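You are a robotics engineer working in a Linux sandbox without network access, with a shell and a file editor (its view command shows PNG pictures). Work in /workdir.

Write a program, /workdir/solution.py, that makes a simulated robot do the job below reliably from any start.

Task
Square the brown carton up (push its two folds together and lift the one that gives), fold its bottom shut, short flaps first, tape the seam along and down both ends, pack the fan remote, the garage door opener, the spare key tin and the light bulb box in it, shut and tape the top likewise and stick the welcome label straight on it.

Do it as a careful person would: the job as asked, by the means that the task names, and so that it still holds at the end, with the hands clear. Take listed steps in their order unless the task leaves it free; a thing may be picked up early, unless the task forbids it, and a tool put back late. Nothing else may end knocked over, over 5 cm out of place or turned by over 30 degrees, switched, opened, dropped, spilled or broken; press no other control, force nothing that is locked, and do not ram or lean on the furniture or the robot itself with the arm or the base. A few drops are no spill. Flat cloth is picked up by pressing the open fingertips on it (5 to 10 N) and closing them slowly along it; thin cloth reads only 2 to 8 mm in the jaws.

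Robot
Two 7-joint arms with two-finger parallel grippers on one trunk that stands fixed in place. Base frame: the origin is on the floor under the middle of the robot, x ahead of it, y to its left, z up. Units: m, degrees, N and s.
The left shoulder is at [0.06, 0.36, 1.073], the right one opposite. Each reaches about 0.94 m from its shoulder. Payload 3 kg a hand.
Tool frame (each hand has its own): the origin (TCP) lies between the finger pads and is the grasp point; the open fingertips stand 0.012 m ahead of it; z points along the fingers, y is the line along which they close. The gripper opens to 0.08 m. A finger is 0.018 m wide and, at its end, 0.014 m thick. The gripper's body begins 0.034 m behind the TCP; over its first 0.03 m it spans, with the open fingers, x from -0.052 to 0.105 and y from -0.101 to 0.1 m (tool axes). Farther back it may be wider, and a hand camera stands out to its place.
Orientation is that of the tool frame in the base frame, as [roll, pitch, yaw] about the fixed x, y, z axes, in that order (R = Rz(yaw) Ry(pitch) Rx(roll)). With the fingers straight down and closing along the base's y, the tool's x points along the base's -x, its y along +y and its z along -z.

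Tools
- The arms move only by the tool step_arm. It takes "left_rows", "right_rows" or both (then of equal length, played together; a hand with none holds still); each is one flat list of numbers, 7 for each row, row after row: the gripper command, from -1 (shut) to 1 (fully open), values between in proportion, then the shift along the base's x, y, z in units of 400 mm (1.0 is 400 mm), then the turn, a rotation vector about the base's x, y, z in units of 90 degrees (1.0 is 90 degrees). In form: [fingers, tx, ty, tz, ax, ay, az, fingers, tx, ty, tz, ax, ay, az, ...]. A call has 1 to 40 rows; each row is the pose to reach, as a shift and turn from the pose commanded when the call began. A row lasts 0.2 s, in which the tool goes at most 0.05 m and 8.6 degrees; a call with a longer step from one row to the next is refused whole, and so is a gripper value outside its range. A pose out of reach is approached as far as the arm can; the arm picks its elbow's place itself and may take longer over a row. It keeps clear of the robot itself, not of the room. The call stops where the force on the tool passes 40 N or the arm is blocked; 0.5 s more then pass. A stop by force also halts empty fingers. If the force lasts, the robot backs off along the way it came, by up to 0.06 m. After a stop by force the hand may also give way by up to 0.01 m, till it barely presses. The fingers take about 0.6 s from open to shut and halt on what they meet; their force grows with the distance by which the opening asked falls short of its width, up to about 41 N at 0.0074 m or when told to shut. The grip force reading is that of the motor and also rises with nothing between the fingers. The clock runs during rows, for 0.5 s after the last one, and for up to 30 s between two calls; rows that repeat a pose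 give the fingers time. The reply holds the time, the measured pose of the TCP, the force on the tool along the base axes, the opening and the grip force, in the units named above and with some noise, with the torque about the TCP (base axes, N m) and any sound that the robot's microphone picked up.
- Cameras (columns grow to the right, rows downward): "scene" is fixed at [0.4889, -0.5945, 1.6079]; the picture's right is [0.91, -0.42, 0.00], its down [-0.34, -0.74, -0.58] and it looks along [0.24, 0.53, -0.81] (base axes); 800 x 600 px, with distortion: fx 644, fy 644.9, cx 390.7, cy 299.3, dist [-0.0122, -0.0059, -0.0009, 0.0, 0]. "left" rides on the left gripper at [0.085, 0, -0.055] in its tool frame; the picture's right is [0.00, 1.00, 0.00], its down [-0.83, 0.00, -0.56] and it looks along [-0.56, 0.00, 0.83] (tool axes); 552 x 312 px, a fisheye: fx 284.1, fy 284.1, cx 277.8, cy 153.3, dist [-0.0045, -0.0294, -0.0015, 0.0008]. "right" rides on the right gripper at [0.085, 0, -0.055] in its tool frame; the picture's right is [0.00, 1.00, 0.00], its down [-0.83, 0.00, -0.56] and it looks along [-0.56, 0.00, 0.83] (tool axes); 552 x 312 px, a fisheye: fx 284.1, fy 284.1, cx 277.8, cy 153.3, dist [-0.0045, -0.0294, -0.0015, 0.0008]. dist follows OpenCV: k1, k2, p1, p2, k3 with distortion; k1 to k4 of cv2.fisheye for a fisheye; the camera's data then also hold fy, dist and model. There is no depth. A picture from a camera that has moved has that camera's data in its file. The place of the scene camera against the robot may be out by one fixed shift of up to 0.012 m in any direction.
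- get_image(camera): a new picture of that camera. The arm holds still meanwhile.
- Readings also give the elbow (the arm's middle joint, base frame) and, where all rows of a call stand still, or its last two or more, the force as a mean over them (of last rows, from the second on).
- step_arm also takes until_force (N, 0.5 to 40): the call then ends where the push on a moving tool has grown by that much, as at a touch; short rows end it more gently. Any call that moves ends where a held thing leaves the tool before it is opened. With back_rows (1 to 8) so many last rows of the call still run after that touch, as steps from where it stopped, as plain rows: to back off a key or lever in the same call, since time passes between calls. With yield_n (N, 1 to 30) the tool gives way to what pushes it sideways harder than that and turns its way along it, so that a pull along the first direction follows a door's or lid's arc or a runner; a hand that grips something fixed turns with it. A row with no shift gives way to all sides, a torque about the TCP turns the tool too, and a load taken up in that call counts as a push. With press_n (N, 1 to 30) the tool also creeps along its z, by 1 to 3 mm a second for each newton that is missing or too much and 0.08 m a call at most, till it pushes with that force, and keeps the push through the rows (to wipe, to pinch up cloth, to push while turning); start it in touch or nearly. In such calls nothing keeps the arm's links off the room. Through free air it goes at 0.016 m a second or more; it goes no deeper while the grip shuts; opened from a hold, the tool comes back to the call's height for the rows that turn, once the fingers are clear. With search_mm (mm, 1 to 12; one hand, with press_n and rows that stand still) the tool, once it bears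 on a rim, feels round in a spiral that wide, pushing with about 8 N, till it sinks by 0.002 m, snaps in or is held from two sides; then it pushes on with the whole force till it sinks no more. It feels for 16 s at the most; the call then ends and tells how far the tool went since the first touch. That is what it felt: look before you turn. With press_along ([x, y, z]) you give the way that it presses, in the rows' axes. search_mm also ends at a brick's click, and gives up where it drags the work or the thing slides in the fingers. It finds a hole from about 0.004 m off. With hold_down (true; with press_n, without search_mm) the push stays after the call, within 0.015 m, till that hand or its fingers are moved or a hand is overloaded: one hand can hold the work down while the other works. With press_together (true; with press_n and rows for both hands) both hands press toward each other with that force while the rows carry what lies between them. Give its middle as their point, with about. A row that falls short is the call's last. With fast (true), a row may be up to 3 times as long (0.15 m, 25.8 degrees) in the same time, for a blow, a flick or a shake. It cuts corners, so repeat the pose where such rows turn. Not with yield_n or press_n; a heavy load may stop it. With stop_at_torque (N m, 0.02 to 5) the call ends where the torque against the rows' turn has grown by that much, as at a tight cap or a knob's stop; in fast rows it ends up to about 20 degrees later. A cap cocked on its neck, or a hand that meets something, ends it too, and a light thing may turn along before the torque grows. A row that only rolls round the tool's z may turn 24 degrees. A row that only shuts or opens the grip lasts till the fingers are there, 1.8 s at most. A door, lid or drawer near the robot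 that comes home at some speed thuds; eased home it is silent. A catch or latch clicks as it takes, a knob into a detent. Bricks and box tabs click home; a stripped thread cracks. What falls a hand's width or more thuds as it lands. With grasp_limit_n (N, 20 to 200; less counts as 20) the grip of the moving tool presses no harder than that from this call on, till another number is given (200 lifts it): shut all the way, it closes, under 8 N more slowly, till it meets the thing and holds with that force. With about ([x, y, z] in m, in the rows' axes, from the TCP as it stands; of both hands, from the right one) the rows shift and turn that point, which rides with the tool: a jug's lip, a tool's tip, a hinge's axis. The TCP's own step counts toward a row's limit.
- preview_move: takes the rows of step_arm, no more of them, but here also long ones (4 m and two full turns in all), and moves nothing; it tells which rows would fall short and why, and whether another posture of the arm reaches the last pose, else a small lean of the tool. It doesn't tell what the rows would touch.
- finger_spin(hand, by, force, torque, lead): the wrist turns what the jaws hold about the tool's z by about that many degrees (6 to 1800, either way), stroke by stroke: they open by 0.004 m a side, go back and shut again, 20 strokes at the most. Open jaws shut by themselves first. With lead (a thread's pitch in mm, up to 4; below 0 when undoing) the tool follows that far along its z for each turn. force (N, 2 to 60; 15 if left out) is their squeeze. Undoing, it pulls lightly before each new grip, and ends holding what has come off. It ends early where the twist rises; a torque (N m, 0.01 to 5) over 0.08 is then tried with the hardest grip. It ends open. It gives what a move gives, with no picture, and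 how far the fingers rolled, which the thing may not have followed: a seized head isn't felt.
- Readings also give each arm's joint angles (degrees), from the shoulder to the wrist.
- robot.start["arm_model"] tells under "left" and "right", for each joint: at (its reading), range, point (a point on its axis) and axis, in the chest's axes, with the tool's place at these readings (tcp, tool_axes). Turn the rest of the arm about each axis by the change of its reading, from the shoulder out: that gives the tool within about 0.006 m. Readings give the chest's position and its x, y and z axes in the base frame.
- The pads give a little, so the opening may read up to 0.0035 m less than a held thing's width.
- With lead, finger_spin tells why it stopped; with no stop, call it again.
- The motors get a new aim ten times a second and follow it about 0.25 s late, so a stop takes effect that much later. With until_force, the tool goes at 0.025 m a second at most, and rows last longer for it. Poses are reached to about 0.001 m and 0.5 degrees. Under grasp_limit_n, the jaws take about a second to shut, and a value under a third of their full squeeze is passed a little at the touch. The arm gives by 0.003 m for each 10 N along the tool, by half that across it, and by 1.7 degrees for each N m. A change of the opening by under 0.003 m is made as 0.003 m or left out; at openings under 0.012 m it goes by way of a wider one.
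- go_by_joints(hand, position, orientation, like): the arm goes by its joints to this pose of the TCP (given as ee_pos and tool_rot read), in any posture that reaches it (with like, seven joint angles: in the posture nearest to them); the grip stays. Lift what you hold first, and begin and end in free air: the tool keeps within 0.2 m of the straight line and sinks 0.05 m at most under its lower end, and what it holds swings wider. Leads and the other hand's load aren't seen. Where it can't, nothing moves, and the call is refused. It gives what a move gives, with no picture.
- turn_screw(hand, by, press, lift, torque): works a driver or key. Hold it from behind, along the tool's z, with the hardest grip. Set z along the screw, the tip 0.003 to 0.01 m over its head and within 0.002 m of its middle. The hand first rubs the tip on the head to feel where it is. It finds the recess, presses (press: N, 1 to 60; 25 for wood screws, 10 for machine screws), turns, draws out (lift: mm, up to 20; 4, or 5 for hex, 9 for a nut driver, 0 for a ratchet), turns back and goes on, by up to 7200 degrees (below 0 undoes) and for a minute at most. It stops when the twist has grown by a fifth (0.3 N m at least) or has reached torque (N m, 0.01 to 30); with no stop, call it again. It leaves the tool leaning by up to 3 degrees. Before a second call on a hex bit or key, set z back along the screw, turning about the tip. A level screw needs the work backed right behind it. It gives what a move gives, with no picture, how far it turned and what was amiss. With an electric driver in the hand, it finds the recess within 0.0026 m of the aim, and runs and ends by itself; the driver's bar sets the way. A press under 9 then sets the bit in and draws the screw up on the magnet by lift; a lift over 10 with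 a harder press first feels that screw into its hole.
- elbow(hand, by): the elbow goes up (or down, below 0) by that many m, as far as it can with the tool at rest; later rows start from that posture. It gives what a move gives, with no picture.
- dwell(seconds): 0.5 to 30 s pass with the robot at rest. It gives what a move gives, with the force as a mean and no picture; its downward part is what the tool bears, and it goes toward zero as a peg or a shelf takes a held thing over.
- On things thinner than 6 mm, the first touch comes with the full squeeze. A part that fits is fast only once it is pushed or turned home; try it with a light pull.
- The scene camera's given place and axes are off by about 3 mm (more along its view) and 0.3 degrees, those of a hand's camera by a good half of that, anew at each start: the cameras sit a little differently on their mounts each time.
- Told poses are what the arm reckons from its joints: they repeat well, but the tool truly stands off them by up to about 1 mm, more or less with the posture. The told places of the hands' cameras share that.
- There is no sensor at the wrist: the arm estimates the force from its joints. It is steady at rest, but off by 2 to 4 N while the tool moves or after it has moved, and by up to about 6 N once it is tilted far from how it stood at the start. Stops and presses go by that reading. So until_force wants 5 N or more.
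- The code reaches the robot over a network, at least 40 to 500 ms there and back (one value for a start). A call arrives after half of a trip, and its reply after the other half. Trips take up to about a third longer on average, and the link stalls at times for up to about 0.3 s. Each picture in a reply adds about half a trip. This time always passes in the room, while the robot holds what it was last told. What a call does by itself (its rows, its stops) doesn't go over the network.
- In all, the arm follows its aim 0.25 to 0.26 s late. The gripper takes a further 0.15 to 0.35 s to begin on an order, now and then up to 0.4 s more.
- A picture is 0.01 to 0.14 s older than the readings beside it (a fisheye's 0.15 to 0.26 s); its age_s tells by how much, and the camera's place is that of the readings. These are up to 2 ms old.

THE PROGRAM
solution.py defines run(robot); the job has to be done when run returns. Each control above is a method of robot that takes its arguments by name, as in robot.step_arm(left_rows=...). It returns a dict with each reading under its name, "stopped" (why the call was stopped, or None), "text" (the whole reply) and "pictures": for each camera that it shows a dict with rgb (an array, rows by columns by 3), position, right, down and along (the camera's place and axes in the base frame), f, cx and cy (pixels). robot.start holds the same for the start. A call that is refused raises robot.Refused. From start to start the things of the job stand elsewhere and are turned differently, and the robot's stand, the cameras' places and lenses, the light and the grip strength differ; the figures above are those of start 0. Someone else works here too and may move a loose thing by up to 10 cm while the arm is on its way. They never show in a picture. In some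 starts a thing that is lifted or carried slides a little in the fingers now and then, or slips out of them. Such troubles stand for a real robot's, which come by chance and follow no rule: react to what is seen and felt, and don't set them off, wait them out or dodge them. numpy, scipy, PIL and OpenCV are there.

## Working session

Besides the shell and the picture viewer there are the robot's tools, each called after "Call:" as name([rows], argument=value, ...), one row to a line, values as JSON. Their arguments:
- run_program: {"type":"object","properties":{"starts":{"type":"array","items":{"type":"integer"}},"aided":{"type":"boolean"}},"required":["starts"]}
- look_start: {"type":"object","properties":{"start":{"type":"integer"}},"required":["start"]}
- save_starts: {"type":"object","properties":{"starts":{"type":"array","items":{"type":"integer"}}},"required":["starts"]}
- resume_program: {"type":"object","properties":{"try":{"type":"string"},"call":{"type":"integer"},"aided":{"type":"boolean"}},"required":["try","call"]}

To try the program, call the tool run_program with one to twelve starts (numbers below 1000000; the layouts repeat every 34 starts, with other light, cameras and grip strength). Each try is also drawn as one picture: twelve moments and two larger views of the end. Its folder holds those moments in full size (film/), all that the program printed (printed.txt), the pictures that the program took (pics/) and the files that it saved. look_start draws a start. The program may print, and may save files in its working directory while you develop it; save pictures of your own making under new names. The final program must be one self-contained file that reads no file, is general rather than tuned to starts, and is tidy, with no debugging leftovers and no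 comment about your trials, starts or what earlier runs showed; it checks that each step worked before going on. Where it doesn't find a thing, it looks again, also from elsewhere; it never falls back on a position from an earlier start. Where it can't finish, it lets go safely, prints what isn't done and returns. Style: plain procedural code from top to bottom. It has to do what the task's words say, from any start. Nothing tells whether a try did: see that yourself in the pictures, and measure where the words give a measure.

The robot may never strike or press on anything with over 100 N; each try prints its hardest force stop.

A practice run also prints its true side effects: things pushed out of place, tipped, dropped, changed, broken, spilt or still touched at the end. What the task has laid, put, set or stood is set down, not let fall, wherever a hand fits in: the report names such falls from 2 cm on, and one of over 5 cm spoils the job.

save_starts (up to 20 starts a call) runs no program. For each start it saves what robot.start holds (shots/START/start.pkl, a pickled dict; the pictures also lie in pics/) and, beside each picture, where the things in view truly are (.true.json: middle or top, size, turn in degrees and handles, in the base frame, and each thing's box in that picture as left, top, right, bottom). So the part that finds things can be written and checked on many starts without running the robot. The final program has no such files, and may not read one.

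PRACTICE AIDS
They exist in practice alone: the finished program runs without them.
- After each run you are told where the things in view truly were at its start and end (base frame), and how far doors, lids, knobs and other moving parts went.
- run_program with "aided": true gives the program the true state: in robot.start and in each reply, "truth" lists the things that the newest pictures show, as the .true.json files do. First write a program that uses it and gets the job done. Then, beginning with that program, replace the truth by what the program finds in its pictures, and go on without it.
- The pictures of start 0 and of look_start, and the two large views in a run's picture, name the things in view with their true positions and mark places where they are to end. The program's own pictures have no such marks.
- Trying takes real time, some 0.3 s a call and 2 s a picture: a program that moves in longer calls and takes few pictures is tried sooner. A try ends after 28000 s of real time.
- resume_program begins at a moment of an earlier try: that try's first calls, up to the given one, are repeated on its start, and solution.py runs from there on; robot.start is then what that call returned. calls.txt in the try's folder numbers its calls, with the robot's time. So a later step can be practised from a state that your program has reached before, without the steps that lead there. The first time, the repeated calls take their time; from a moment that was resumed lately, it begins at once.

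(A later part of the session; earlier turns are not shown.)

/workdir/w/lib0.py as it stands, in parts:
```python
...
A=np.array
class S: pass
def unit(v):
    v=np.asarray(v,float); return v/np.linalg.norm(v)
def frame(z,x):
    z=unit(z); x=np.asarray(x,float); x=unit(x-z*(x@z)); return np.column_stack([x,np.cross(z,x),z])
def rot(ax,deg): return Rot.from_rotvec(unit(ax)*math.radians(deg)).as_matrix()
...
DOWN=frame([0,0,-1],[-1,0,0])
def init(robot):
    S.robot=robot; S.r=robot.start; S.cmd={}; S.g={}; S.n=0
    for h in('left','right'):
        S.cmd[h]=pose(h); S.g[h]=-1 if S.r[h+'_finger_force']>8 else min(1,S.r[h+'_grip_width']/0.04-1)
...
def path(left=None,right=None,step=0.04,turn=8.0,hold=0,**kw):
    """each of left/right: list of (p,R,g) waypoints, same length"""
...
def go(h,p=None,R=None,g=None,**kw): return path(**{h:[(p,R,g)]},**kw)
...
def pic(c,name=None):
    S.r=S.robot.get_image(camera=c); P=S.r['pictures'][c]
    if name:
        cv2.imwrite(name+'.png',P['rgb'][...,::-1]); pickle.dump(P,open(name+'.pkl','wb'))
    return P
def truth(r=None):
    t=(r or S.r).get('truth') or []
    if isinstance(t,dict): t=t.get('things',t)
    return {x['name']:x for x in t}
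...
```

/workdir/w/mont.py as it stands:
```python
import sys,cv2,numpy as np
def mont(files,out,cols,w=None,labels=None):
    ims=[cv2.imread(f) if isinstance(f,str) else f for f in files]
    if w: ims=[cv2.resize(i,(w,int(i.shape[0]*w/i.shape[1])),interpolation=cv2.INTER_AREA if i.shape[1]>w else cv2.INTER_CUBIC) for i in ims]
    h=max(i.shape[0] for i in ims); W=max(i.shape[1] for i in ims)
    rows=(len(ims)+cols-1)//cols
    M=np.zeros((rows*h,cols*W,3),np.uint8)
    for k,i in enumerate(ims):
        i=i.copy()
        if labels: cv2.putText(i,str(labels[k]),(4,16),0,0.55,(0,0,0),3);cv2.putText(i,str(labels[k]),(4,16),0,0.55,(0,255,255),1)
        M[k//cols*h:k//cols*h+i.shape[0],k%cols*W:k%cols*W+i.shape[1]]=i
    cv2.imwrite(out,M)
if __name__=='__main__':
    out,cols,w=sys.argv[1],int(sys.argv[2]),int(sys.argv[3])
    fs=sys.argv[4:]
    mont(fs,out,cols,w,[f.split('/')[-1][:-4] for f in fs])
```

View /workdir/w/t.png

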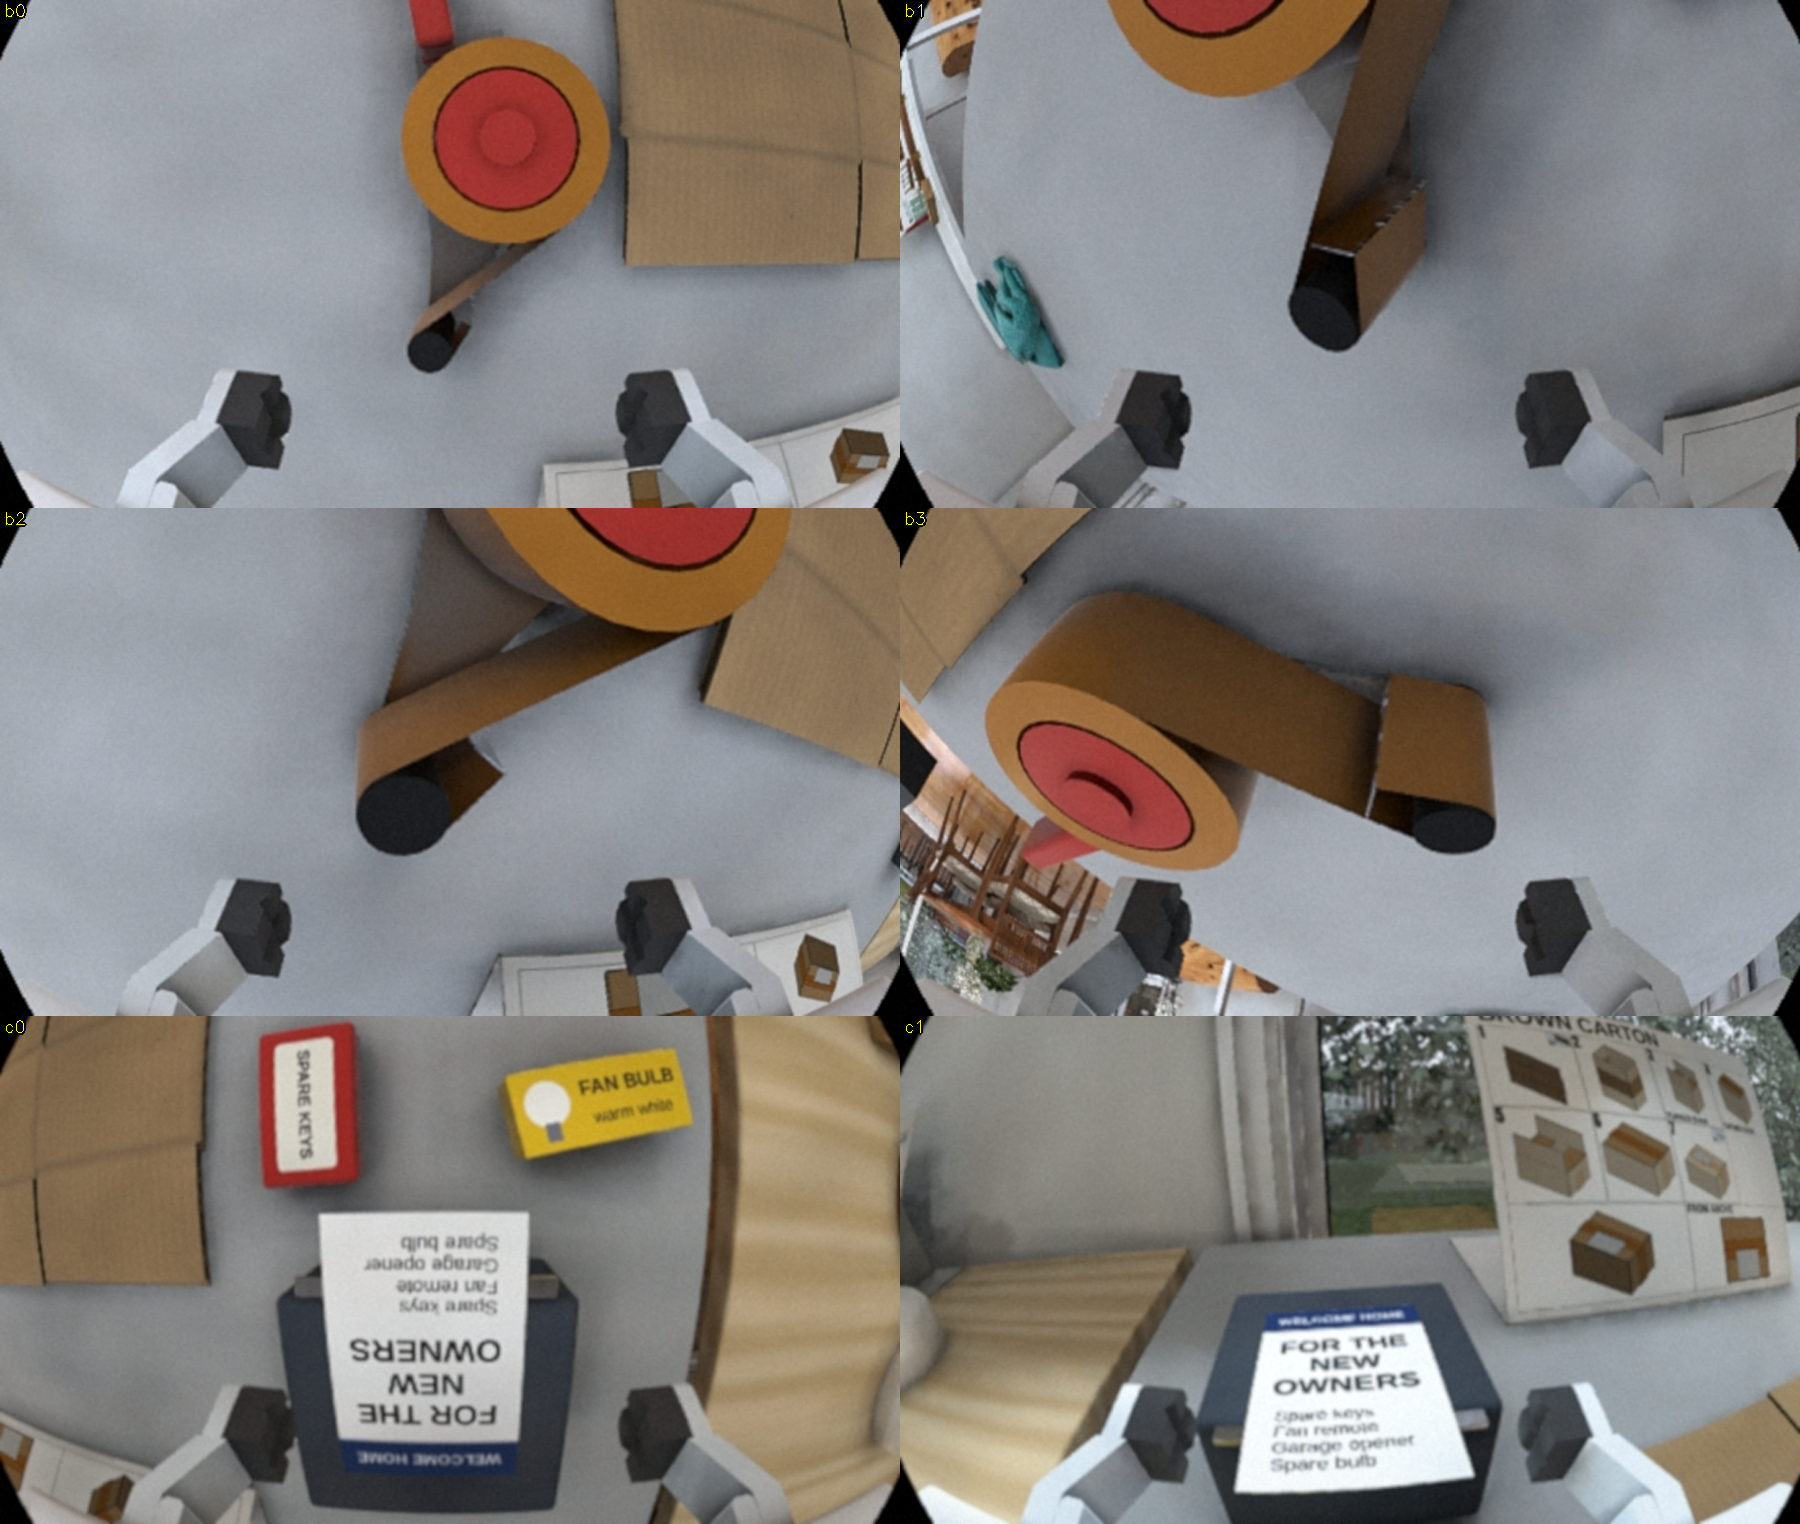

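```bash
cd /workdir; cat > w/geo.py <<'E'
def project(P,X):
    X=np.asarray(X,float); d=X-P['position']
    x,y,z=d@P['right'],d@P['down'],d@P['along']
    k=P['dist']
    if P['model']=='fisheye':
        r=np.hypot(x,y); t=np.arctan2(r,z); t2=t*t
        s=t*(1+t2*(k[0]+t2*(k[1]+t2*(k[2]+t2*k[3]))))/np.maximum(r,1e-9)
        u,v=x*s,y*s; bad=t>1.15
    else:
        zz=np.maximum(z,1e-6); a,b=x/zz,y/zz; r2=a*a+b*b; bad=(z<0.01)|(r2>1.2)
        r2=np.minimum(r2,1.2); s=1+r2*(k[0]+r2*(k[1]+r2*k[4]))
        u=a*s+2*k[2]*a*b+k[3]*(r2+2*a*a); v=b*s+k[2]*(r2+2*b*b)+2*k[3]*a*b
    uv=np.stack([P['cx']+P['f']*u,P['cy']+P['fy']*v],-1)
    return np.where(np.asarray(bad)[...,None],-1000.0,uv)
def rays(P,uv):
    uv=np.asarray(uv,float); u=(uv[...,0]-P['cx'])/P['f']; v=(uv[...,1]-P['cy'])/P['fy']; k=P['dist']
    if P['model']=='fisheye':
        r=np.maximum(np.hypot(u,v),1e-9); t=r.copy()
        for _ in range(12):
            t2=t*t; t=r/(1+t2*(k[0]+t2*(k[1]+t2*(k[2]+t2*k[3]))))
        x,y,z=u/r*np.sin(t),v/r*np.sin(t),np.cos(t)
    else:
        x,y=u,v
        for _ in range(8):
            r2=x*x+y*y; s=1+r2*(k[0]+r2*(k[1]+r2*k[4]))
            x,y=(u-2*k[2]*x*y-k[3]*(r2+2*x*x))/s,(v-k[2]*(r2+2*y*y)-2*k[3]*x*y)/s
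        z=np.ones_like(x)
    d=x[...,None]*P['right']+y[...,None]*P['down']+z[...,None]*P['along']
    return d/np.linalg.norm(d,axis=-1,keepdims=True)
def onplane(P,uv,z):
    d=rays(P,uv); return P['position']+d*((z-P['position'][2])/d[...,2])[...,None]
def warp(P,o,ex,ey,w,h,res):
    i,j=np.meshgrid(np.arange(w),np.arange(h))
    X=np.asarray(o,float)+res*(i[...,None]*np.asarray(ex,float)+j[...,None]*np.asarray(ey,float))
    uv=project(P,X).astype(np.float32)
    return cv2.remap(P['rgb'],uv[...,0],uv[...,1],cv2.INTER_LINEAR)
E
cat > w/dev.py <<'E'
import os
for f in('lib0','geo','kin'):
    p=f'/workdir/w/{f}.py'
    if os.path.exists(p): exec(open(p).read())
from mont import mont
def start(s): return pickle.load(open(f'/workdir/shots/{s}/start.pkl','rb'))
def tru(s):
    T={}
    for c in ['scene','left','right']:
        for t in json.load(open(f'/workdir/shots/{s}/pics/000_{c}.true.json'))['things']: T[t['name']]=t
    return T
def load(f):
    if f.endswith('.pkl'): return pickle.load(open(f,'rb'))
    P={k:(A(v) if isinstance(v,list) else v) for k,v in json.load(open(f[:-4]+'.json')).items()}
    P['rgb']=cv2.imread(f[:-4]+'.png')[...,::-1].copy(); return P
np.set_printoptions(precision=4,suppress=True,linewidth=160)
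E
cd w; python3 -c "
from dev import *
ims=[]
ss=[0,2,3,5,9,10,12,15,17,22,24,26,29,30,31,32]
for s in ss:
    P=start(s)['pictures']['scene']
    im=warp(P,[1.1,0.4,0.745],[0,-1,0],[-1,0,0],480,320,0.0025)[...,::-1].copy()
    for x in np.arange(0.4,1.1,0.1):
        for y in np.arange(-0.7,0.4,0.1): cv2.circle(im,(int(round((0.4-y)/0.0025)),int(round((1.1-x)/0.0025))),1,(255,0,255) if abs(y)>0.01 and abs(x-0.6)>0.01 else (0,255,0),-1)
    ims.append(im)
mont(ims,'t.png',4,None,ss)
"
```

```text
(no output)
```

View /workdir/w/t.png

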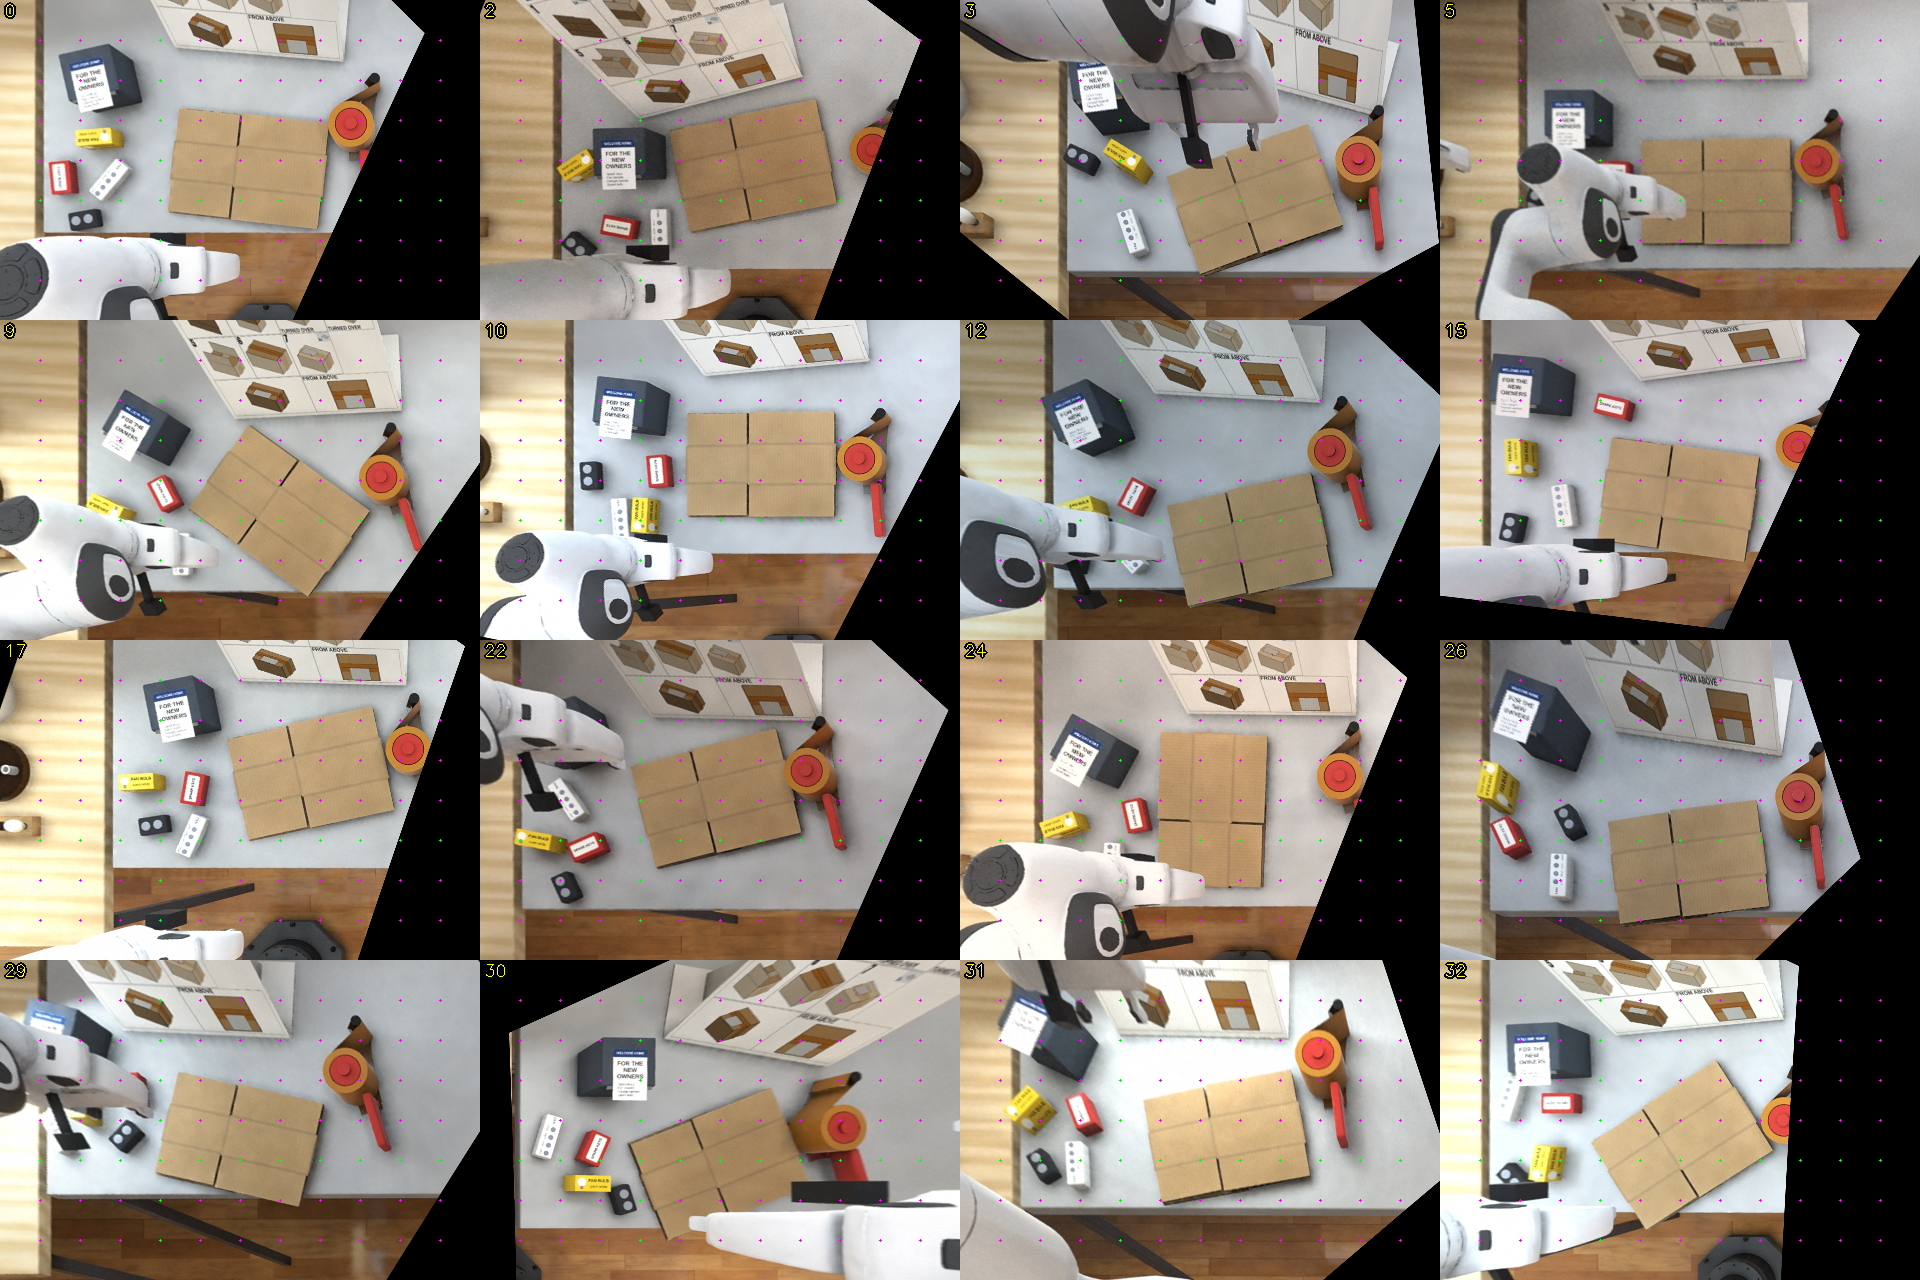

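```bash
cd /workdir; cat > w/kin.py <<'E'
def rodr(a,t):
    c,s=math.cos(t),math.sin(t); x,y,z=a; C=1-c
    return A([[c+x*x*C,x*y*C-z*s,x*z*C+y*s],[y*x*C+z*s,c+y*y*C,y*z*C-x*s],[z*x*C-y*s,z*y*C+x*s,c+z*z*C]])
class Arm:
    def __init__(s,st,h):
        m=st['arm_model'][h]; c=A(st['chest position']); s.h=h
        s.q0=np.radians(m['at']); s.lo,s.hi=np.radians(m['range']).T
        s.pt=A(m['point'])+c; s.ax=A([unit(a) for a in m['axis']]); s.tcp=A(m['tcp'])+c; s.R=A(m['tool_axes']).T
    def fk(s,q):
        R=np.eye(3); t=np.zeros(3); P=[];X=[]
        for i in range(7):
            P.append(R@s.pt[i]+t); X.append(R@s.ax[i])
            Ri=rodr(s.ax[i],q[i]-s.q0[i]); t=t+R@(s.pt[i]-Ri@s.pt[i]); R=R@Ri
        return R@s.tcp+t,R@s.R,A(P),A(X)
    def ik(s,p,R,q,it=60,margin=0.03):
        q=q.copy()
        for _ in range(it):
            p1,R1,P,X=s.fk(q)
            e=np.r_[p-p1,0.25*Rot.from_matrix(R@R1.T).as_rotvec()]
            n=np.linalg.norm(e)
            if n<3e-4: break
            J=np.vstack([np.cross(X,p1-P).T,0.25*X.T]); w=np.ones(7)
            for _ in range(3):
                Jw=J*w; dq=Jw.T@np.linalg.solve(Jw@Jw.T+4e-4*np.eye(6),e*min(1,0.1/n))
                bad=((q<=s.lo+margin+1e-6)&(dq<0))|((q>=s.hi-margin-1e-6)&(dq>0))
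                if not bad.any(): break
                w[bad]=0
            q=np.clip(q+dq*min(1,0.3/max(1e-9,abs(dq).max())),s.lo+margin,s.hi-margin)
        return q,n
E
cd w; python3 -c "
from dev import *
st=start(1)
L=Arm(st,'left'); Rr=Arm(st,'right')
print(L.fk(np.radians(start(0)['left_joint angles']))[:2], start(0)['left_ee_pos'])
for name,z,d in [('down z.75',0.75,[0,0,-1]),('down z.9',0.9,[0,0,-1]),('down z1.0',1.0,[0,0,-1]),('tilt -y 30 z.75',0.75,[0,-.5,-.866]),('tilt -y 45 z.9',0.9,[0,-.7,-.7]),('tilt +x-y z.9',0.9,[.5,-.5,-.7])]:
    o=[]
    for x in [0.45,0.55,0.65,0.75,0.85]:
        q=L.q0; last=None
        R=rot(np.cross([0,0,-1],d),np.degrees(np.arccos(-unit(d)[2])))@DOWN if d[2]!=-1 else DOWN
        for y in np.arange(0.3,-0.6,-0.01):
            q,e=L.ik(A([x,y,z]),R,q)
            if e>1e-3: break
            last=y
        o.append(None if last is None else round(float(last),2))
    print(name,o)
"
```

```text
(array([0.5266, 0.202 , 1.0804]), array([[-1.    , -0.0028,  0.0008],
       [-0.0028,  1.    , -0.0008],
       [-0.0008, -0.0008, -1.    ]])) [0.5266, 0.2016, 1.081]
down z.75 [-0.33, -0.27, -0.17, -0.04, 0.24]
down z.9 [-0.34, -0.28, -0.19, -0.05, 0.2]
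down z1.0 [-0.33, -0.26, -0.17, -0.03, 0.27]
tilt -y 30 z.75 [-0.41, -0.34, -0.25, -0.12, 0.19]
tilt -y 45 z.9 [-0.46, -0.4, -0.31, -0.19, 0.06]
tilt +x-y z.9 [0.22, -0.27, -0.34, -0.25, -0.11]
```

```bash
cd /workdir; cat >> w/lib0.py <<'E'
UP=A([0,0,1.0]); TZ=0.74
def snap(name,c='scene'):
    pic(c,name); T=truth(); o=[]
    for k,v in T.items():
        if k.startswith('brown carton ') and 'now' in v: o.append(''.join(w[0] for w in k.split()[2:])+'=%g'%v['now'])
    if 'brown carton' in T: v=T['brown carton']; o.append(f"C{v['centre']} y{v['yaw']} t{v['tilt']}")
    print('  [%s]'%name,' '.join(sorted(o))); return T
def brief(tag=''):
    r=S.r
    print(tag,'t%.0f'%r['clock'],*[f"|{h[0]} {np.round(r[h+'_ee_pos'],3).tolist()} F{r[h+'_force']} w{r[h+'_grip_width']}" for h in('left','right')])
E
cat > w/e1.py <<'E'
def run(robot):
    init(robot)
    T=truth(); c=A(T['brown carton']['centre']); c[2]=TZ; yw=math.radians(T['brown carton']['yaw'])
    e=A([math.cos(yw),math.sin(yw),0]); a=np.cross(UP,e)
    RL=frame(-UP,-e); RR=frame(-UP,e)
    pl=c-e*(0.11+0.025)+UP*0.0135; pr=c+e*(0.27+0.025)+UP*0.0135
    path(left=[(pl+UP*0.15,RL,0.0),(pl+UP*0.02,RL,0.0)],right=[(pr+UP*0.15,RR,0.0),(pr+UP*0.02,RR,0.0)])
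    path(left=[(pl,RL,0.0)],right=[(pr,RR,0.0)],step=0.01); brief(); snap('s0'); pic('right','r0'); pic('left','l0')
    go('left',pl+e*0.015,step=0.01); brief()
    go('right',pr-e*0.03,step=0.004,until_force=8); brief(); snap('s1')
    h=c+e*0.11+UP*0.003
    p0=S.cmd['right'][0]; off=p0-(h+e*0.16); print(off@e,off[2])
    for t0,t1 in((0,10),(10,30),(30,60),(60,75),(75,90)):
        path(right=[(h+0.159*(e*math.cos(math.radians(t))+UP*math.sin(math.radians(t)))+off,None,None) for t in np.linspace(t0,t1,8)[1:]]); brief(t1); snap(f's{t1}')
    p=S.cmd['right'][0]
    go('right',p+e*0.02,step=0.005); brief(); snap('t1')
    go('right',p+e*0.05,step=0.005); brief(); snap('t2')
    go('right',p+e*0.05+UP*0.08,step=0.01); brief(); snap('t3')
E
cat w/lib0.py w/e1.py > solution.py
```

```text
(no output)
```

Call:
run_program(starts=[19], aided=true)

```text
start 19: the program ran to its end; ended at 25 s after 24 calls; force stops 2, the hardest at 52 N; side effects: none; picture: runs/006_start19/film.png
truly, at the start (base frame, m): brown carton middle [0.634, -0.133, 0.742], turned -83.0 degrees; fan remote middle [0.723, 0.176, 0.75], turned -26.0 degrees; brown carton inside top [0.59, -0.139, 0.823], turned -83.0 degrees; garage door opener middle [0.478, 0.138, 0.75], turned 42.0 degrees; spare key tin middle [0.593, 0.082, 0.752], turned 43.0 degrees; light bulb box middle [0.679, 0.067, 0.759], turned -82.0 degrees; welcome label middle [0.821, 0.051, 0.815], turned -100.0 degrees; globe bulb middle [0.53, 0.438, 0.772], turned -90.0 degrees; brown carton back bottom flap middle [0.564, -0.304, 0.751], turned to 0.0 degrees (shut 90.0, open 0.0); brown carton back wall middle [0.654, -0.292, 0.751], turned to 178.0 degrees (shut 90.0, open 0.0); brown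 carton right bottom flap middle [0.571, -0.333, 0.745], turned to -0.0 degrees (shut 90.0, open 0.0); brown carton right wall middle [0.658, -0.322, 0.745], turned to 2.0 degrees (shut 90.0, open 0.0); finial nut middle [0.53, 0.482, 0.774], turned -90.0 degrees; brown carton back top flap middle [0.745, -0.28, 0.751], turned to 0.0 degrees (shut 90.0, open 0.0); center post middle [0.53, 0.525, 0.791], turned -90.0 degrees; brown carton right top flap middle [0.745, -0.311, 0.745], turned to -0.0 degrees (shut 90.0, open 0.0)
truly, at the end (base frame, m): brown carton middle [0.636, -0.108, 0.742], turned -84.0 degrees; fan remote middle [0.723, 0.176, 0.75], turned -26.0 degrees; brown carton inside top [0.592, -0.113, 0.823], turned -84.0 degrees; garage door opener middle [0.478, 0.138, 0.75], turned 42.0 degrees; spare key tin middle [0.593, 0.082, 0.752], turned 43.0 degrees; light bulb box middle [0.681, 0.067, 0.759], turned -80.0 degrees; welcome label middle [0.821, 0.051, 0.815], turned -100.0 degrees; brown carton left wall middle [0.633, -0.078, 0.748], turned to 2.0 degrees (shut 90.0, open 0.0); brown carton left top flap middle [0.72, -0.068, 0.748], turned to 0.2 degrees (shut 90.0, open 0.0); brown carton left bottom flap middle [0.546, -0.088, 0.748], turned to 0.2 degrees (shut 90.0, open 0.0); brown carton front top flap middle [0.727, -0.097, 0.742], turned to 0.1 degrees (shut 90.0, open 0.0); brown carton front bottom flap middle [0.546, -0.118, 0.742], turned to 0.1 degrees (shut 90.0, open 0.0); label feeder middle [0.846, 0.047, 0.777], turned -100.0 degrees; brown carton back wall middle [0.654, -0.267, 0.751], turned to 178.0 degrees (shut 90.0, open 0.0); brown carton right wall middle [0.658, -0.297, 0.745], turned to 2.0 degrees (shut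 90.0, open 0.0); brown carton back bottom flap middle [0.564, -0.277, 0.751], turned to 0.4 degrees (shut 90.0, open 0.0)
truly, parts that move: brown carton back bottom flap turns from 90 (shut) to 0 (open) degrees: 0 at the start, 0 to 0.4 on the way, 0.4 at the end; brown carton back wall turns from 90 (shut) to 0 (open) degrees: 178 at the start, 178 to 178 on the way, 178 at the end; brown carton right bottom flap turns from 90 (shut) to 0 (open) degrees: -0 at the start, -0.2 to -0 on the way, -0 at the end; brown carton right wall turns from 90 (shut) to 0 (open) degrees: 2 at the start, 2 to 2 on the way, 2 at the end; brown carton back top flap turns from 90 (shut) to 0 (open) degrees: 0 at the start, 0 to 0.4 on the way, 0.4 at the end; brown carton right top flap turns from 90 (shut) to 0 (open) degrees: -0 at the start, -0.2 to -0 on the way, -0 at the end; brown carton left wall turns from 90 (shut) to 0 (open) degrees: 2 at the start, 2 to 2.1 on the way, 2 at the end; brown carton left top flap turns from 90 (shut) to 0 (open) degrees: 0 at the start, 0 to 0.2 on the way, 0.2 at the end
0.04
   stopped: stopped in row 8 (right hand): the force on the tool changed by as much as was asked; the commanded pose now lies on the row's line, as far along as the tool got
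 t9 |l [0.619, -0.013, 0.754] F[0.6, 0.1, -0.9] w0.04 |r [0.668, -0.407, 0.753] F[-3.2, -2.3, 0.1] w0.04
  [s1] C[0.635, -0.13, 0.742] y-83.0 t0 bbf=0 bw=178 fbf=0 ftf=0 lbf=0 ltf=0 lw=2 rbf=-0 rtf=-0 rw=2
0.005977574741652057 0.010399999999999965
10 t11 |l [0.619, -0.012, 0.754] F[-0.2, 3.1, -0.4] w0.04 |r [0.667, -0.405, 0.781] F[-0.8, -5.4, -3.0] w0.04
  [s10] C[0.634, -0.129, 0.749] y-83.0 t4 bbf=0 bw=178 fbf=0 ftf=0 lbf=0 ltf=0 lw=2 rbf=-0 rtf=-0 rw=2
30 t13 |l [0.62, -0.007, 0.753] F[-0.9, 12.4, 1.9] w0.04 |r [0.666, -0.392, 0.835] F[2.1, -14.9, 2.4] w0.04
  [s30] C[0.634, -0.123, 0.765] y-83.0 t12 bbf=0 bw=178 fbf=0 ftf=0 lbf=0 ltf=0 lw=2.1 rbf=-0 rtf=-0 rw=2
   stopped: stopped in row 6 (right hand): the force on the tool passed its limit at 47 N (the readings are from after the stop); the commanded pose is now the measured one
60 t15 |l [0.622, 0.001, 0.753] F[-0.4, 3.2, 1.3] w0.04 |r [0.664, -0.372, 0.882] F[-1.0, -4.7, 1.2] w0.04
  [s60] C[0.635, -0.111, 0.778] y-83.0 t20 bw=178 fbf=0 ftf=0 lbf=0 ltf=0 lw=2.1 rbf=-0 rtf=-0 rw=2
   stopped: stopped in row 3 (right hand): the force on the tool passed its limit at 52 N (the readings are from after the stop); the commanded pose is now the measured one
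75 t16 |l [0.623, 0.014, 0.752] F[0.3, 0.4, -1.2] w0.04 |r [0.663, -0.347, 0.901] F[-1.6, 0.4, -2.2] w0.04
  [s75] C[0.636, -0.108, 0.742] y-84.0 t0 bbf=0.4 bw=178 fbf=0.1 ftf=0.1 lbf=0.2 ltf=0.2 lw=2 rbf=-0 rtf=-0 rw=2
90 t19 |l [0.623, 0.014, 0.752] F[-0.5, -1.0, -0.7] w0.04 |r [0.649, -0.251, 0.913] F[0.5, -2.0, -1.5] w0.04
  [s90] C[0.636, -0.108, 0.742] y-84.0 t0 bbf=0.4 btf=0.4 bw=178 fbf=0.1 ftf=0.1 lbf=0.2 ltf=0.2 lw=2 rbf=-0 rw=2
 t20 |l [0.623, 0.014, 0.752] F[-0.5, -0.9, -0.6] w0.04 |r [0.651, -0.272, 0.912] F[-1.5, 2.3, -1.2] w0.04
  [t1] C[0.636, -0.108, 0.742] y-84.0 t0 bbf=0.4 btf=0.4 bw=178 fbf=0.1 ftf=0.1 lbf=0.2 ltf=0.2 lw=2 rbf=-0 rw=2
 t22 |l [0.623, 0.014, 0.752] F[-0.8, -1.1, -0.7] w0.04 |r [0.654, -0.3, 0.912] F[0.3, 0.7, -0.8] w0.04
  [t2] C[0.636, -0.108, 0.742] y-84.0 t0 bbf=0.4 btf=0.4 bw=178 fbf=0.1 ftf=0.1 lbf=0.2 ltf=0.2 lw=2 rbf=-0 rw=2
 t25 |l [0.623, 0.014, 0.752] F[-0.8, -1.5, -1.0] w0.04 |r [0.655, -0.301, 0.992] F[0.2, -0.5, -2.1] w0.04
  [t3] C[0.636, -0.108, 0.742] y-84.0 t0 bbf=0.4 btf=0.4 bw=178 fbf=0.1 ftf=0.1 lbf=0.2 ltf=0.2 lw=2 rw=2
```

```bash
cd /workdir; R=runs/006_start19; python3 w/mont.py w/t.png 2 800 $R/r0.png $R/l0.png $R/s1.png $R/s60.png
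```

```text
(no output)
```

View /workdir/w/t.png

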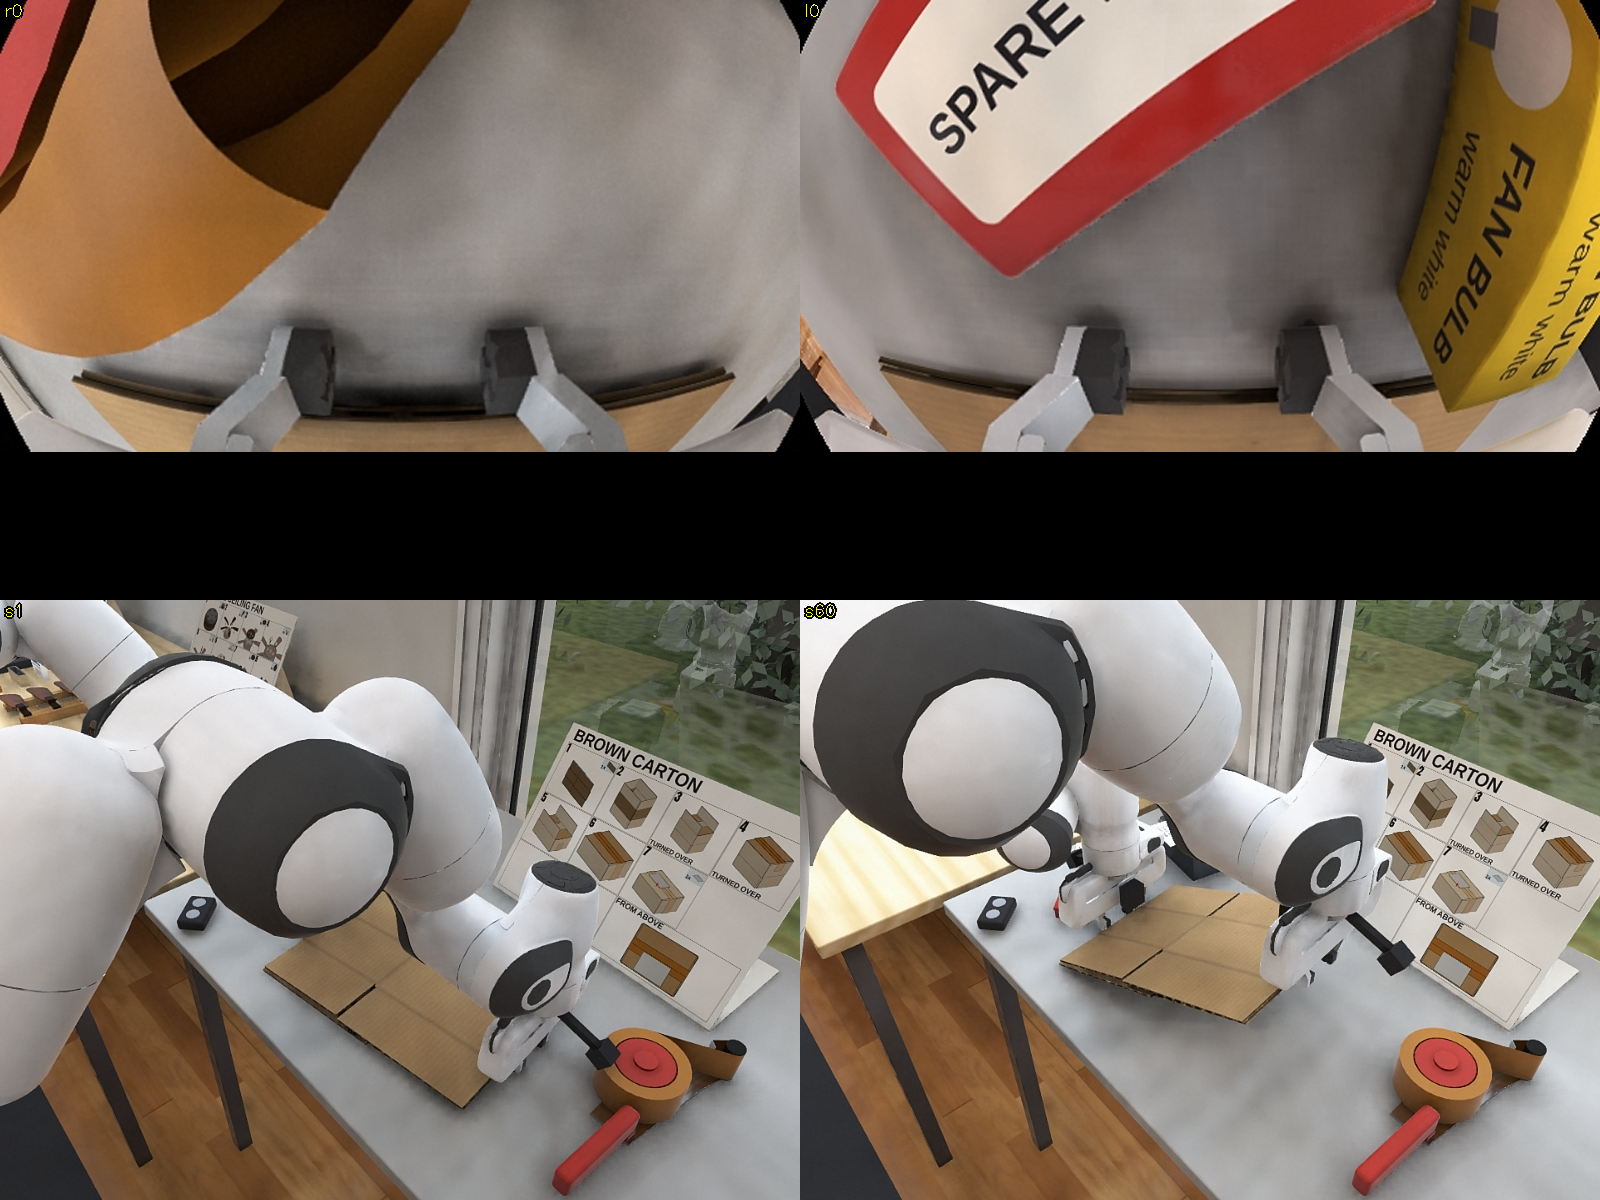

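```bash
cd /workdir; cat runs/006_start19/calls.txt | head -8 | tr '\n' ';'; cat > w/e1.py <<'E'
def run(robot):
    init(robot)
    c=A([0.634,-0.133,TZ]); yw=math.radians(-83)
    e=A([math.cos(yw),math.sin(yw),0]); a=np.cross(UP,e)
    pr=S.cmd['right'][0]
    for k in range(14):
        pr=pr-e*0.0012
        if not go('right',pr,hold=2): break
        brief(k)
        if abs(S.r['right_force'][1])>33: break
    snap('s1')
    for k in range(8):
        pr=pr+UP*0.002
        go('right',pr,hold=2); brief(k)
        if k%2: snap(f'u{k}')
E
cat w/lib0.py w/e1.py > solution.py
```

```text
1 4.1 s step_arm;2 5.1 s step_arm;3 5.2 s get_image;4 5.4 s get_image;5 5.6 s get_image;6 6.7 s step_arm;7 8.8 s step_arm;8 8.9 s get_image;
```

Call:
resume_program(try="runs/006_start19", call=7, aided=true)

```text
start 19: the program ran to its end; ended at 36 s after 27 calls; force stops 0; side effects: ho carton is still touched; ho carton right is still touched; ho carton back is still touched; ho carton left is still touched; picture: runs/007_start19/film.png
truly, at the start (base frame, m): brown carton middle [0.634, -0.133, 0.742], turned -83.0 degrees; fan remote middle [0.723, 0.176, 0.75], turned -26.0 degrees; brown carton inside top [0.59, -0.139, 0.823], turned -83.0 degrees; garage door opener middle [0.478, 0.138, 0.75], turned 42.0 degrees; spare key tin middle [0.593, 0.082, 0.752], turned 43.0 degrees; light bulb box middle [0.679, 0.067, 0.759], turned -82.0 degrees; welcome label middle [0.821, 0.051, 0.815], turned -100.0 degrees; globe bulb middle [0.53, 0.438, 0.772], turned -90.0 degrees; brown carton back bottom flap middle [0.564, -0.304, 0.751], turned to 0.0 degrees (shut 90.0, open 0.0); brown carton back wall middle [0.654, -0.292, 0.751],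 turned to 178.0 degrees (shut 90.0, open 0.0); brown carton right bottom flap middle [0.571, -0.333, 0.745], turned to -0.0 degrees (shut 90.0, open 0.0); brown carton right wall middle [0.658, -0.322, 0.745], turned to 2.0 degrees (shut 90.0, open 0.0); finial nut middle [0.53, 0.482, 0.774], turned -90.0 degrees; brown carton back top flap middle [0.745, -0.28, 0.751], turned to 0.0 degrees (shut 90.0, open 0.0); center post middle [0.53, 0.525, 0.791], turned -90.0 degrees; brown carton right top flap middle [0.745, -0.311, 0.745], turned to -0.0 degrees (shut 90.0, open 0.0)
truly, at the end (base frame, m): brown carton middle [0.635, -0.122, 0.742], turned -83.0 degrees; fan remote middle [0.723, 0.176, 0.75], turned -26.0 degrees; brown carton inside top [0.591, -0.128, 0.823], turned -83.0 degrees; garage door opener middle [0.478, 0.138, 0.75], turned 42.0 degrees; spare key tin middle [0.593, 0.082, 0.752], turned 43.0 degrees; light bulb box middle [0.679, 0.067, 0.759], turned -82.0 degrees; welcome label middle [0.821, 0.051, 0.815], turned -100.0 degrees; brown carton left wall middle [0.631, -0.092, 0.756], turned to 7.4 degrees (shut 90.0, open 0.0); brown carton right wall middle [0.657, -0.311, 0.752], turned to 7.4 degrees (shut 90.0, open 0.0); brown carton back wall middle [0.654, -0.28, 0.766], turned to 172.6 degrees (shut 90.0, open 0.0); brown carton left top flap middle [0.718, -0.081, 0.756], turned to 0.0 degrees (shut 90.0, open 0.0); brown carton left bottom flap middle [0.544, -0.102, 0.756], turned to 0.0 degrees (shut 90.0, open 0.0); brown carton right bottom flap middle [0.57, -0.321, 0.752], turned to -0.0 degrees (shut 90.0, open 0.0); brown carton right top flap middle [0.744, -0.3, 0.752], turned to -0.0 degrees (shut 90.0, open 0.0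); red tape gun middle [0.691, -0.54, 0.769], turned -2.0 degrees; brown carton back bottom flap middle [0.563, -0.291, 0.766], turned to 0.0 degrees (shut 90.0, open 0.0)
truly, parts that move: brown carton back bottom flap turns from 90 (shut) to 0 (open) degrees: 0 at the start, 0 to 0 on the way, 0 at the end; brown carton back wall turns from 90 (shut) to 0 (open) degrees: 178 at the start, 172.6 to 178 on the way, 172.6 at the end; brown carton right bottom flap turns from 90 (shut) to 0 (open) degrees: -0 at the start, -0 to -0 on the way, -0 at the end; brown carton right wall turns from 90 (shut) to 0 (open) degrees: 2 at the start, 2 to 7.4 on the way, 7.4 at the end; brown carton back top flap turns from 90 (shut) to 0 (open) degrees: 0 at the start, 0 to 0 on the way, 0 at the end; brown carton right top flap turns from 90 (shut) to 0 (open) degrees: -0 at the start, -0 to -0 on the way, -0 at the end; brown carton left wall turns from 90 (shut) to 0 (open) degrees: 2 at the start, 2 to 7.4 on the way, 7.4 at the end; brown carton left top flap turns from 90 (shut) to 0 (open) degrees: 0 at the start, 0 to 0 on the way, 0 at the end
.011, 0.754] F[-0.3, 5.0, 0.1] w0.04 |r [0.667, -0.405, 0.754] F[-1.3, -6.4, -1.1] w0.04
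4 t15 |l [0.62, -0.01, 0.754] F[-0.5, 6.3, 0.9] w0.04 |r [0.667, -0.404, 0.754] F[-1.4, -8.8, -1.3] w0.04
5 t16 |l [0.62, -0.01, 0.754] F[-0.5, 6.8, 1.0] w0.04 |r [0.668, -0.404, 0.754] F[-1.6, -10.0, 0.2] w0.04
6 t17 |l [0.62, -0.009, 0.753] F[-1.0, 8.1, 1.5] w0.04 |r [0.668, -0.403, 0.754] F[-1.2, -11.4, -0.9] w0.04
7 t18 |l [0.62, -0.009, 0.753] F[-1.3, 9.1, 1.8] w0.04 |r [0.668, -0.403, 0.754] F[-1.4, -12.2, -2.0] w0.04
8 t20 |l [0.62, -0.008, 0.753] F[-1.3, 10.2, 2.1] w0.04 |r [0.667, -0.402, 0.754] F[0.1, -13.5, -0.9] w0.04
9 t21 |l [0.62, -0.008, 0.753] F[-1.3, 11.0, 2.5] w0.04 |r [0.667, -0.402, 0.754] F[0.2, -14.5, -0.7] w0.04
10 t22 |l [0.62, -0.007, 0.754] F[-1.6, 12.5, 2.9] w0.04 |r [0.667, -0.401, 0.754] F[1.0, -15.6, -1.0] w0.04
11 t23 |l [0.62, -0.007, 0.754] F[-1.6, 13.4, 3.4] w0.04 |r [0.667, -0.401, 0.754] F[0.8, -17.5, -0.8] w0.04
12 t24 |l [0.62, -0.006, 0.754] F[-1.9, 14.8, 3.8] w0.04 |r [0.667, -0.4, 0.754] F[1.7, -18.7, -1.0] w0.04
13 t26 |l [0.62, -0.006, 0.754] F[-2.2, 16.2, 4.1] w0.04 |r [0.667, -0.399, 0.754] F[2.0, -19.9, -0.6] w0.04
  [s1] C[0.635, -0.123, 0.742] y-83.0 t0 bbf=0 bw=178 fbf=0 ftf=0 lbf=0 ltf=0 lw=2 rbf=-0
0 t27 |l [0.62, -0.005, 0.754] F[-2.2, 16.4, 4.0] w0.04 |r [0.667, -0.399, 0.756] F[2.3, -18.3, -2.2] w0.04
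1 t28 |l [0.62, -0.005, 0.754] F[-2.3, 16.6, 4.1] w0.04 |r [0.667, -0.399, 0.758] F[1.7, -18.5, -1.1] w0.04
  [u1] C[0.635, -0.122, 0.742] y-83.0 t0 bbf=0 bw=176.5 fbf=0 ftf=0 lbf=0 ltf=0 lw=3.5 rbf=-0
2 t30 |l [0.62, -0.005, 0.754] F[-2.3, 16.8, 4.2] w0.04 |r [0.667, -0.399, 0.76] F[1.2, -16.6, -1.1] w0.04
3 t31 |l [0.621, -0.005, 0.754] F[-2.2, 16.7, 4.2] w0.04 |r [0.667, -0.399, 0.762] F[0.2, -16.6, -1.5] w0.04
  [u3] C[0.635, -0.122, 0.742] y-83.0 t0 bbf=0 bw=175.2 fbf=0 ftf=0 lbf=0 ltf=0 lw=4.9 rbf=-0
4 t32 |l [0.621, -0.005, 0.754] F[-2.2, 16.7, 4.1] w0.04 |r [0.667, -0.399, 0.764] F[0.6, -14.8, -1.5] w0.04
5 t33 |l [0.621, -0.005, 0.754] F[-2.1, 16.7, 4.1] w0.04 |r [0.667, -0.398, 0.766] F[1.0, -15.6, -1.6] w0.04
  [u5] C[0.635, -0.122, 0.742] y-83.0 t0 bbf=0 bw=173.9 fbf=0 ftf=0 lbf=0 ltf=0 lw=6.1 rbf=-0
6 t35 |l [0.621, -0.005, 0.754] F[-2.0, 16.4, 3.9] w0.04 |r [0.667, -0.398, 0.768] F[1.8, -15.1, -1.3] w0.04
7 t36 |l [0.621, -0.005, 0.754] F[-2.0, 16.5, 3.9] w0.04 |r [0.667, -0.398, 0.77] F[1.8, -16.3, -1.4] w0.04
  [u7] C[0.635, -0.122, 0.742] y-83.0 t0 bbf=0 bw=172.6 fbf=0 ftf=0 lbf=0 ltf=0 lw=7.4 rbf=-0
```

```bash
cd /workdir; tail -1 runs/007_start19/calls.txt; cat > w/e1.py <<'E'
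def run(robot):
    init(robot)
    c=A([0.635,-0.122,TZ]); yw=math.radians(-83)
    e=A([math.cos(yw),math.sin(yw),0]); a=np.cross(UP,e)
    arc=lambda t:0.16*(e*math.cos(math.radians(t))+UP*math.sin(math.radians(t)))
    p0=S.cmd['right'][0]-arc(7.4)
    pl=S.cmd['left'][0]
    def P(t): return p0+arc(t)+e*np.interp(t,[7.4,30],[0,0.012])
    for t0,t1 in((7.4,20),(20,40),(40,55),(55,70),(70,85),(85,100)):
        path(right=[(P(t),None,None) for t in np.linspace(t0,t1,6)[1:]]); brief(t1); snap(f's{t1}')
    p=S.cmd['right'][0]
    go('right',p+e*0.02,step=0.005); brief(); snap('t1')
    go('right',p+e*0.05,step=0.005); brief(); snap('t2')
    go('right',p+e*0.05+UP*0.08,step=0.01); brief(); snap('t3')
E
cat w/lib0.py w/e1.py > solution.py
```

```text
34 36.1 s get_image
```

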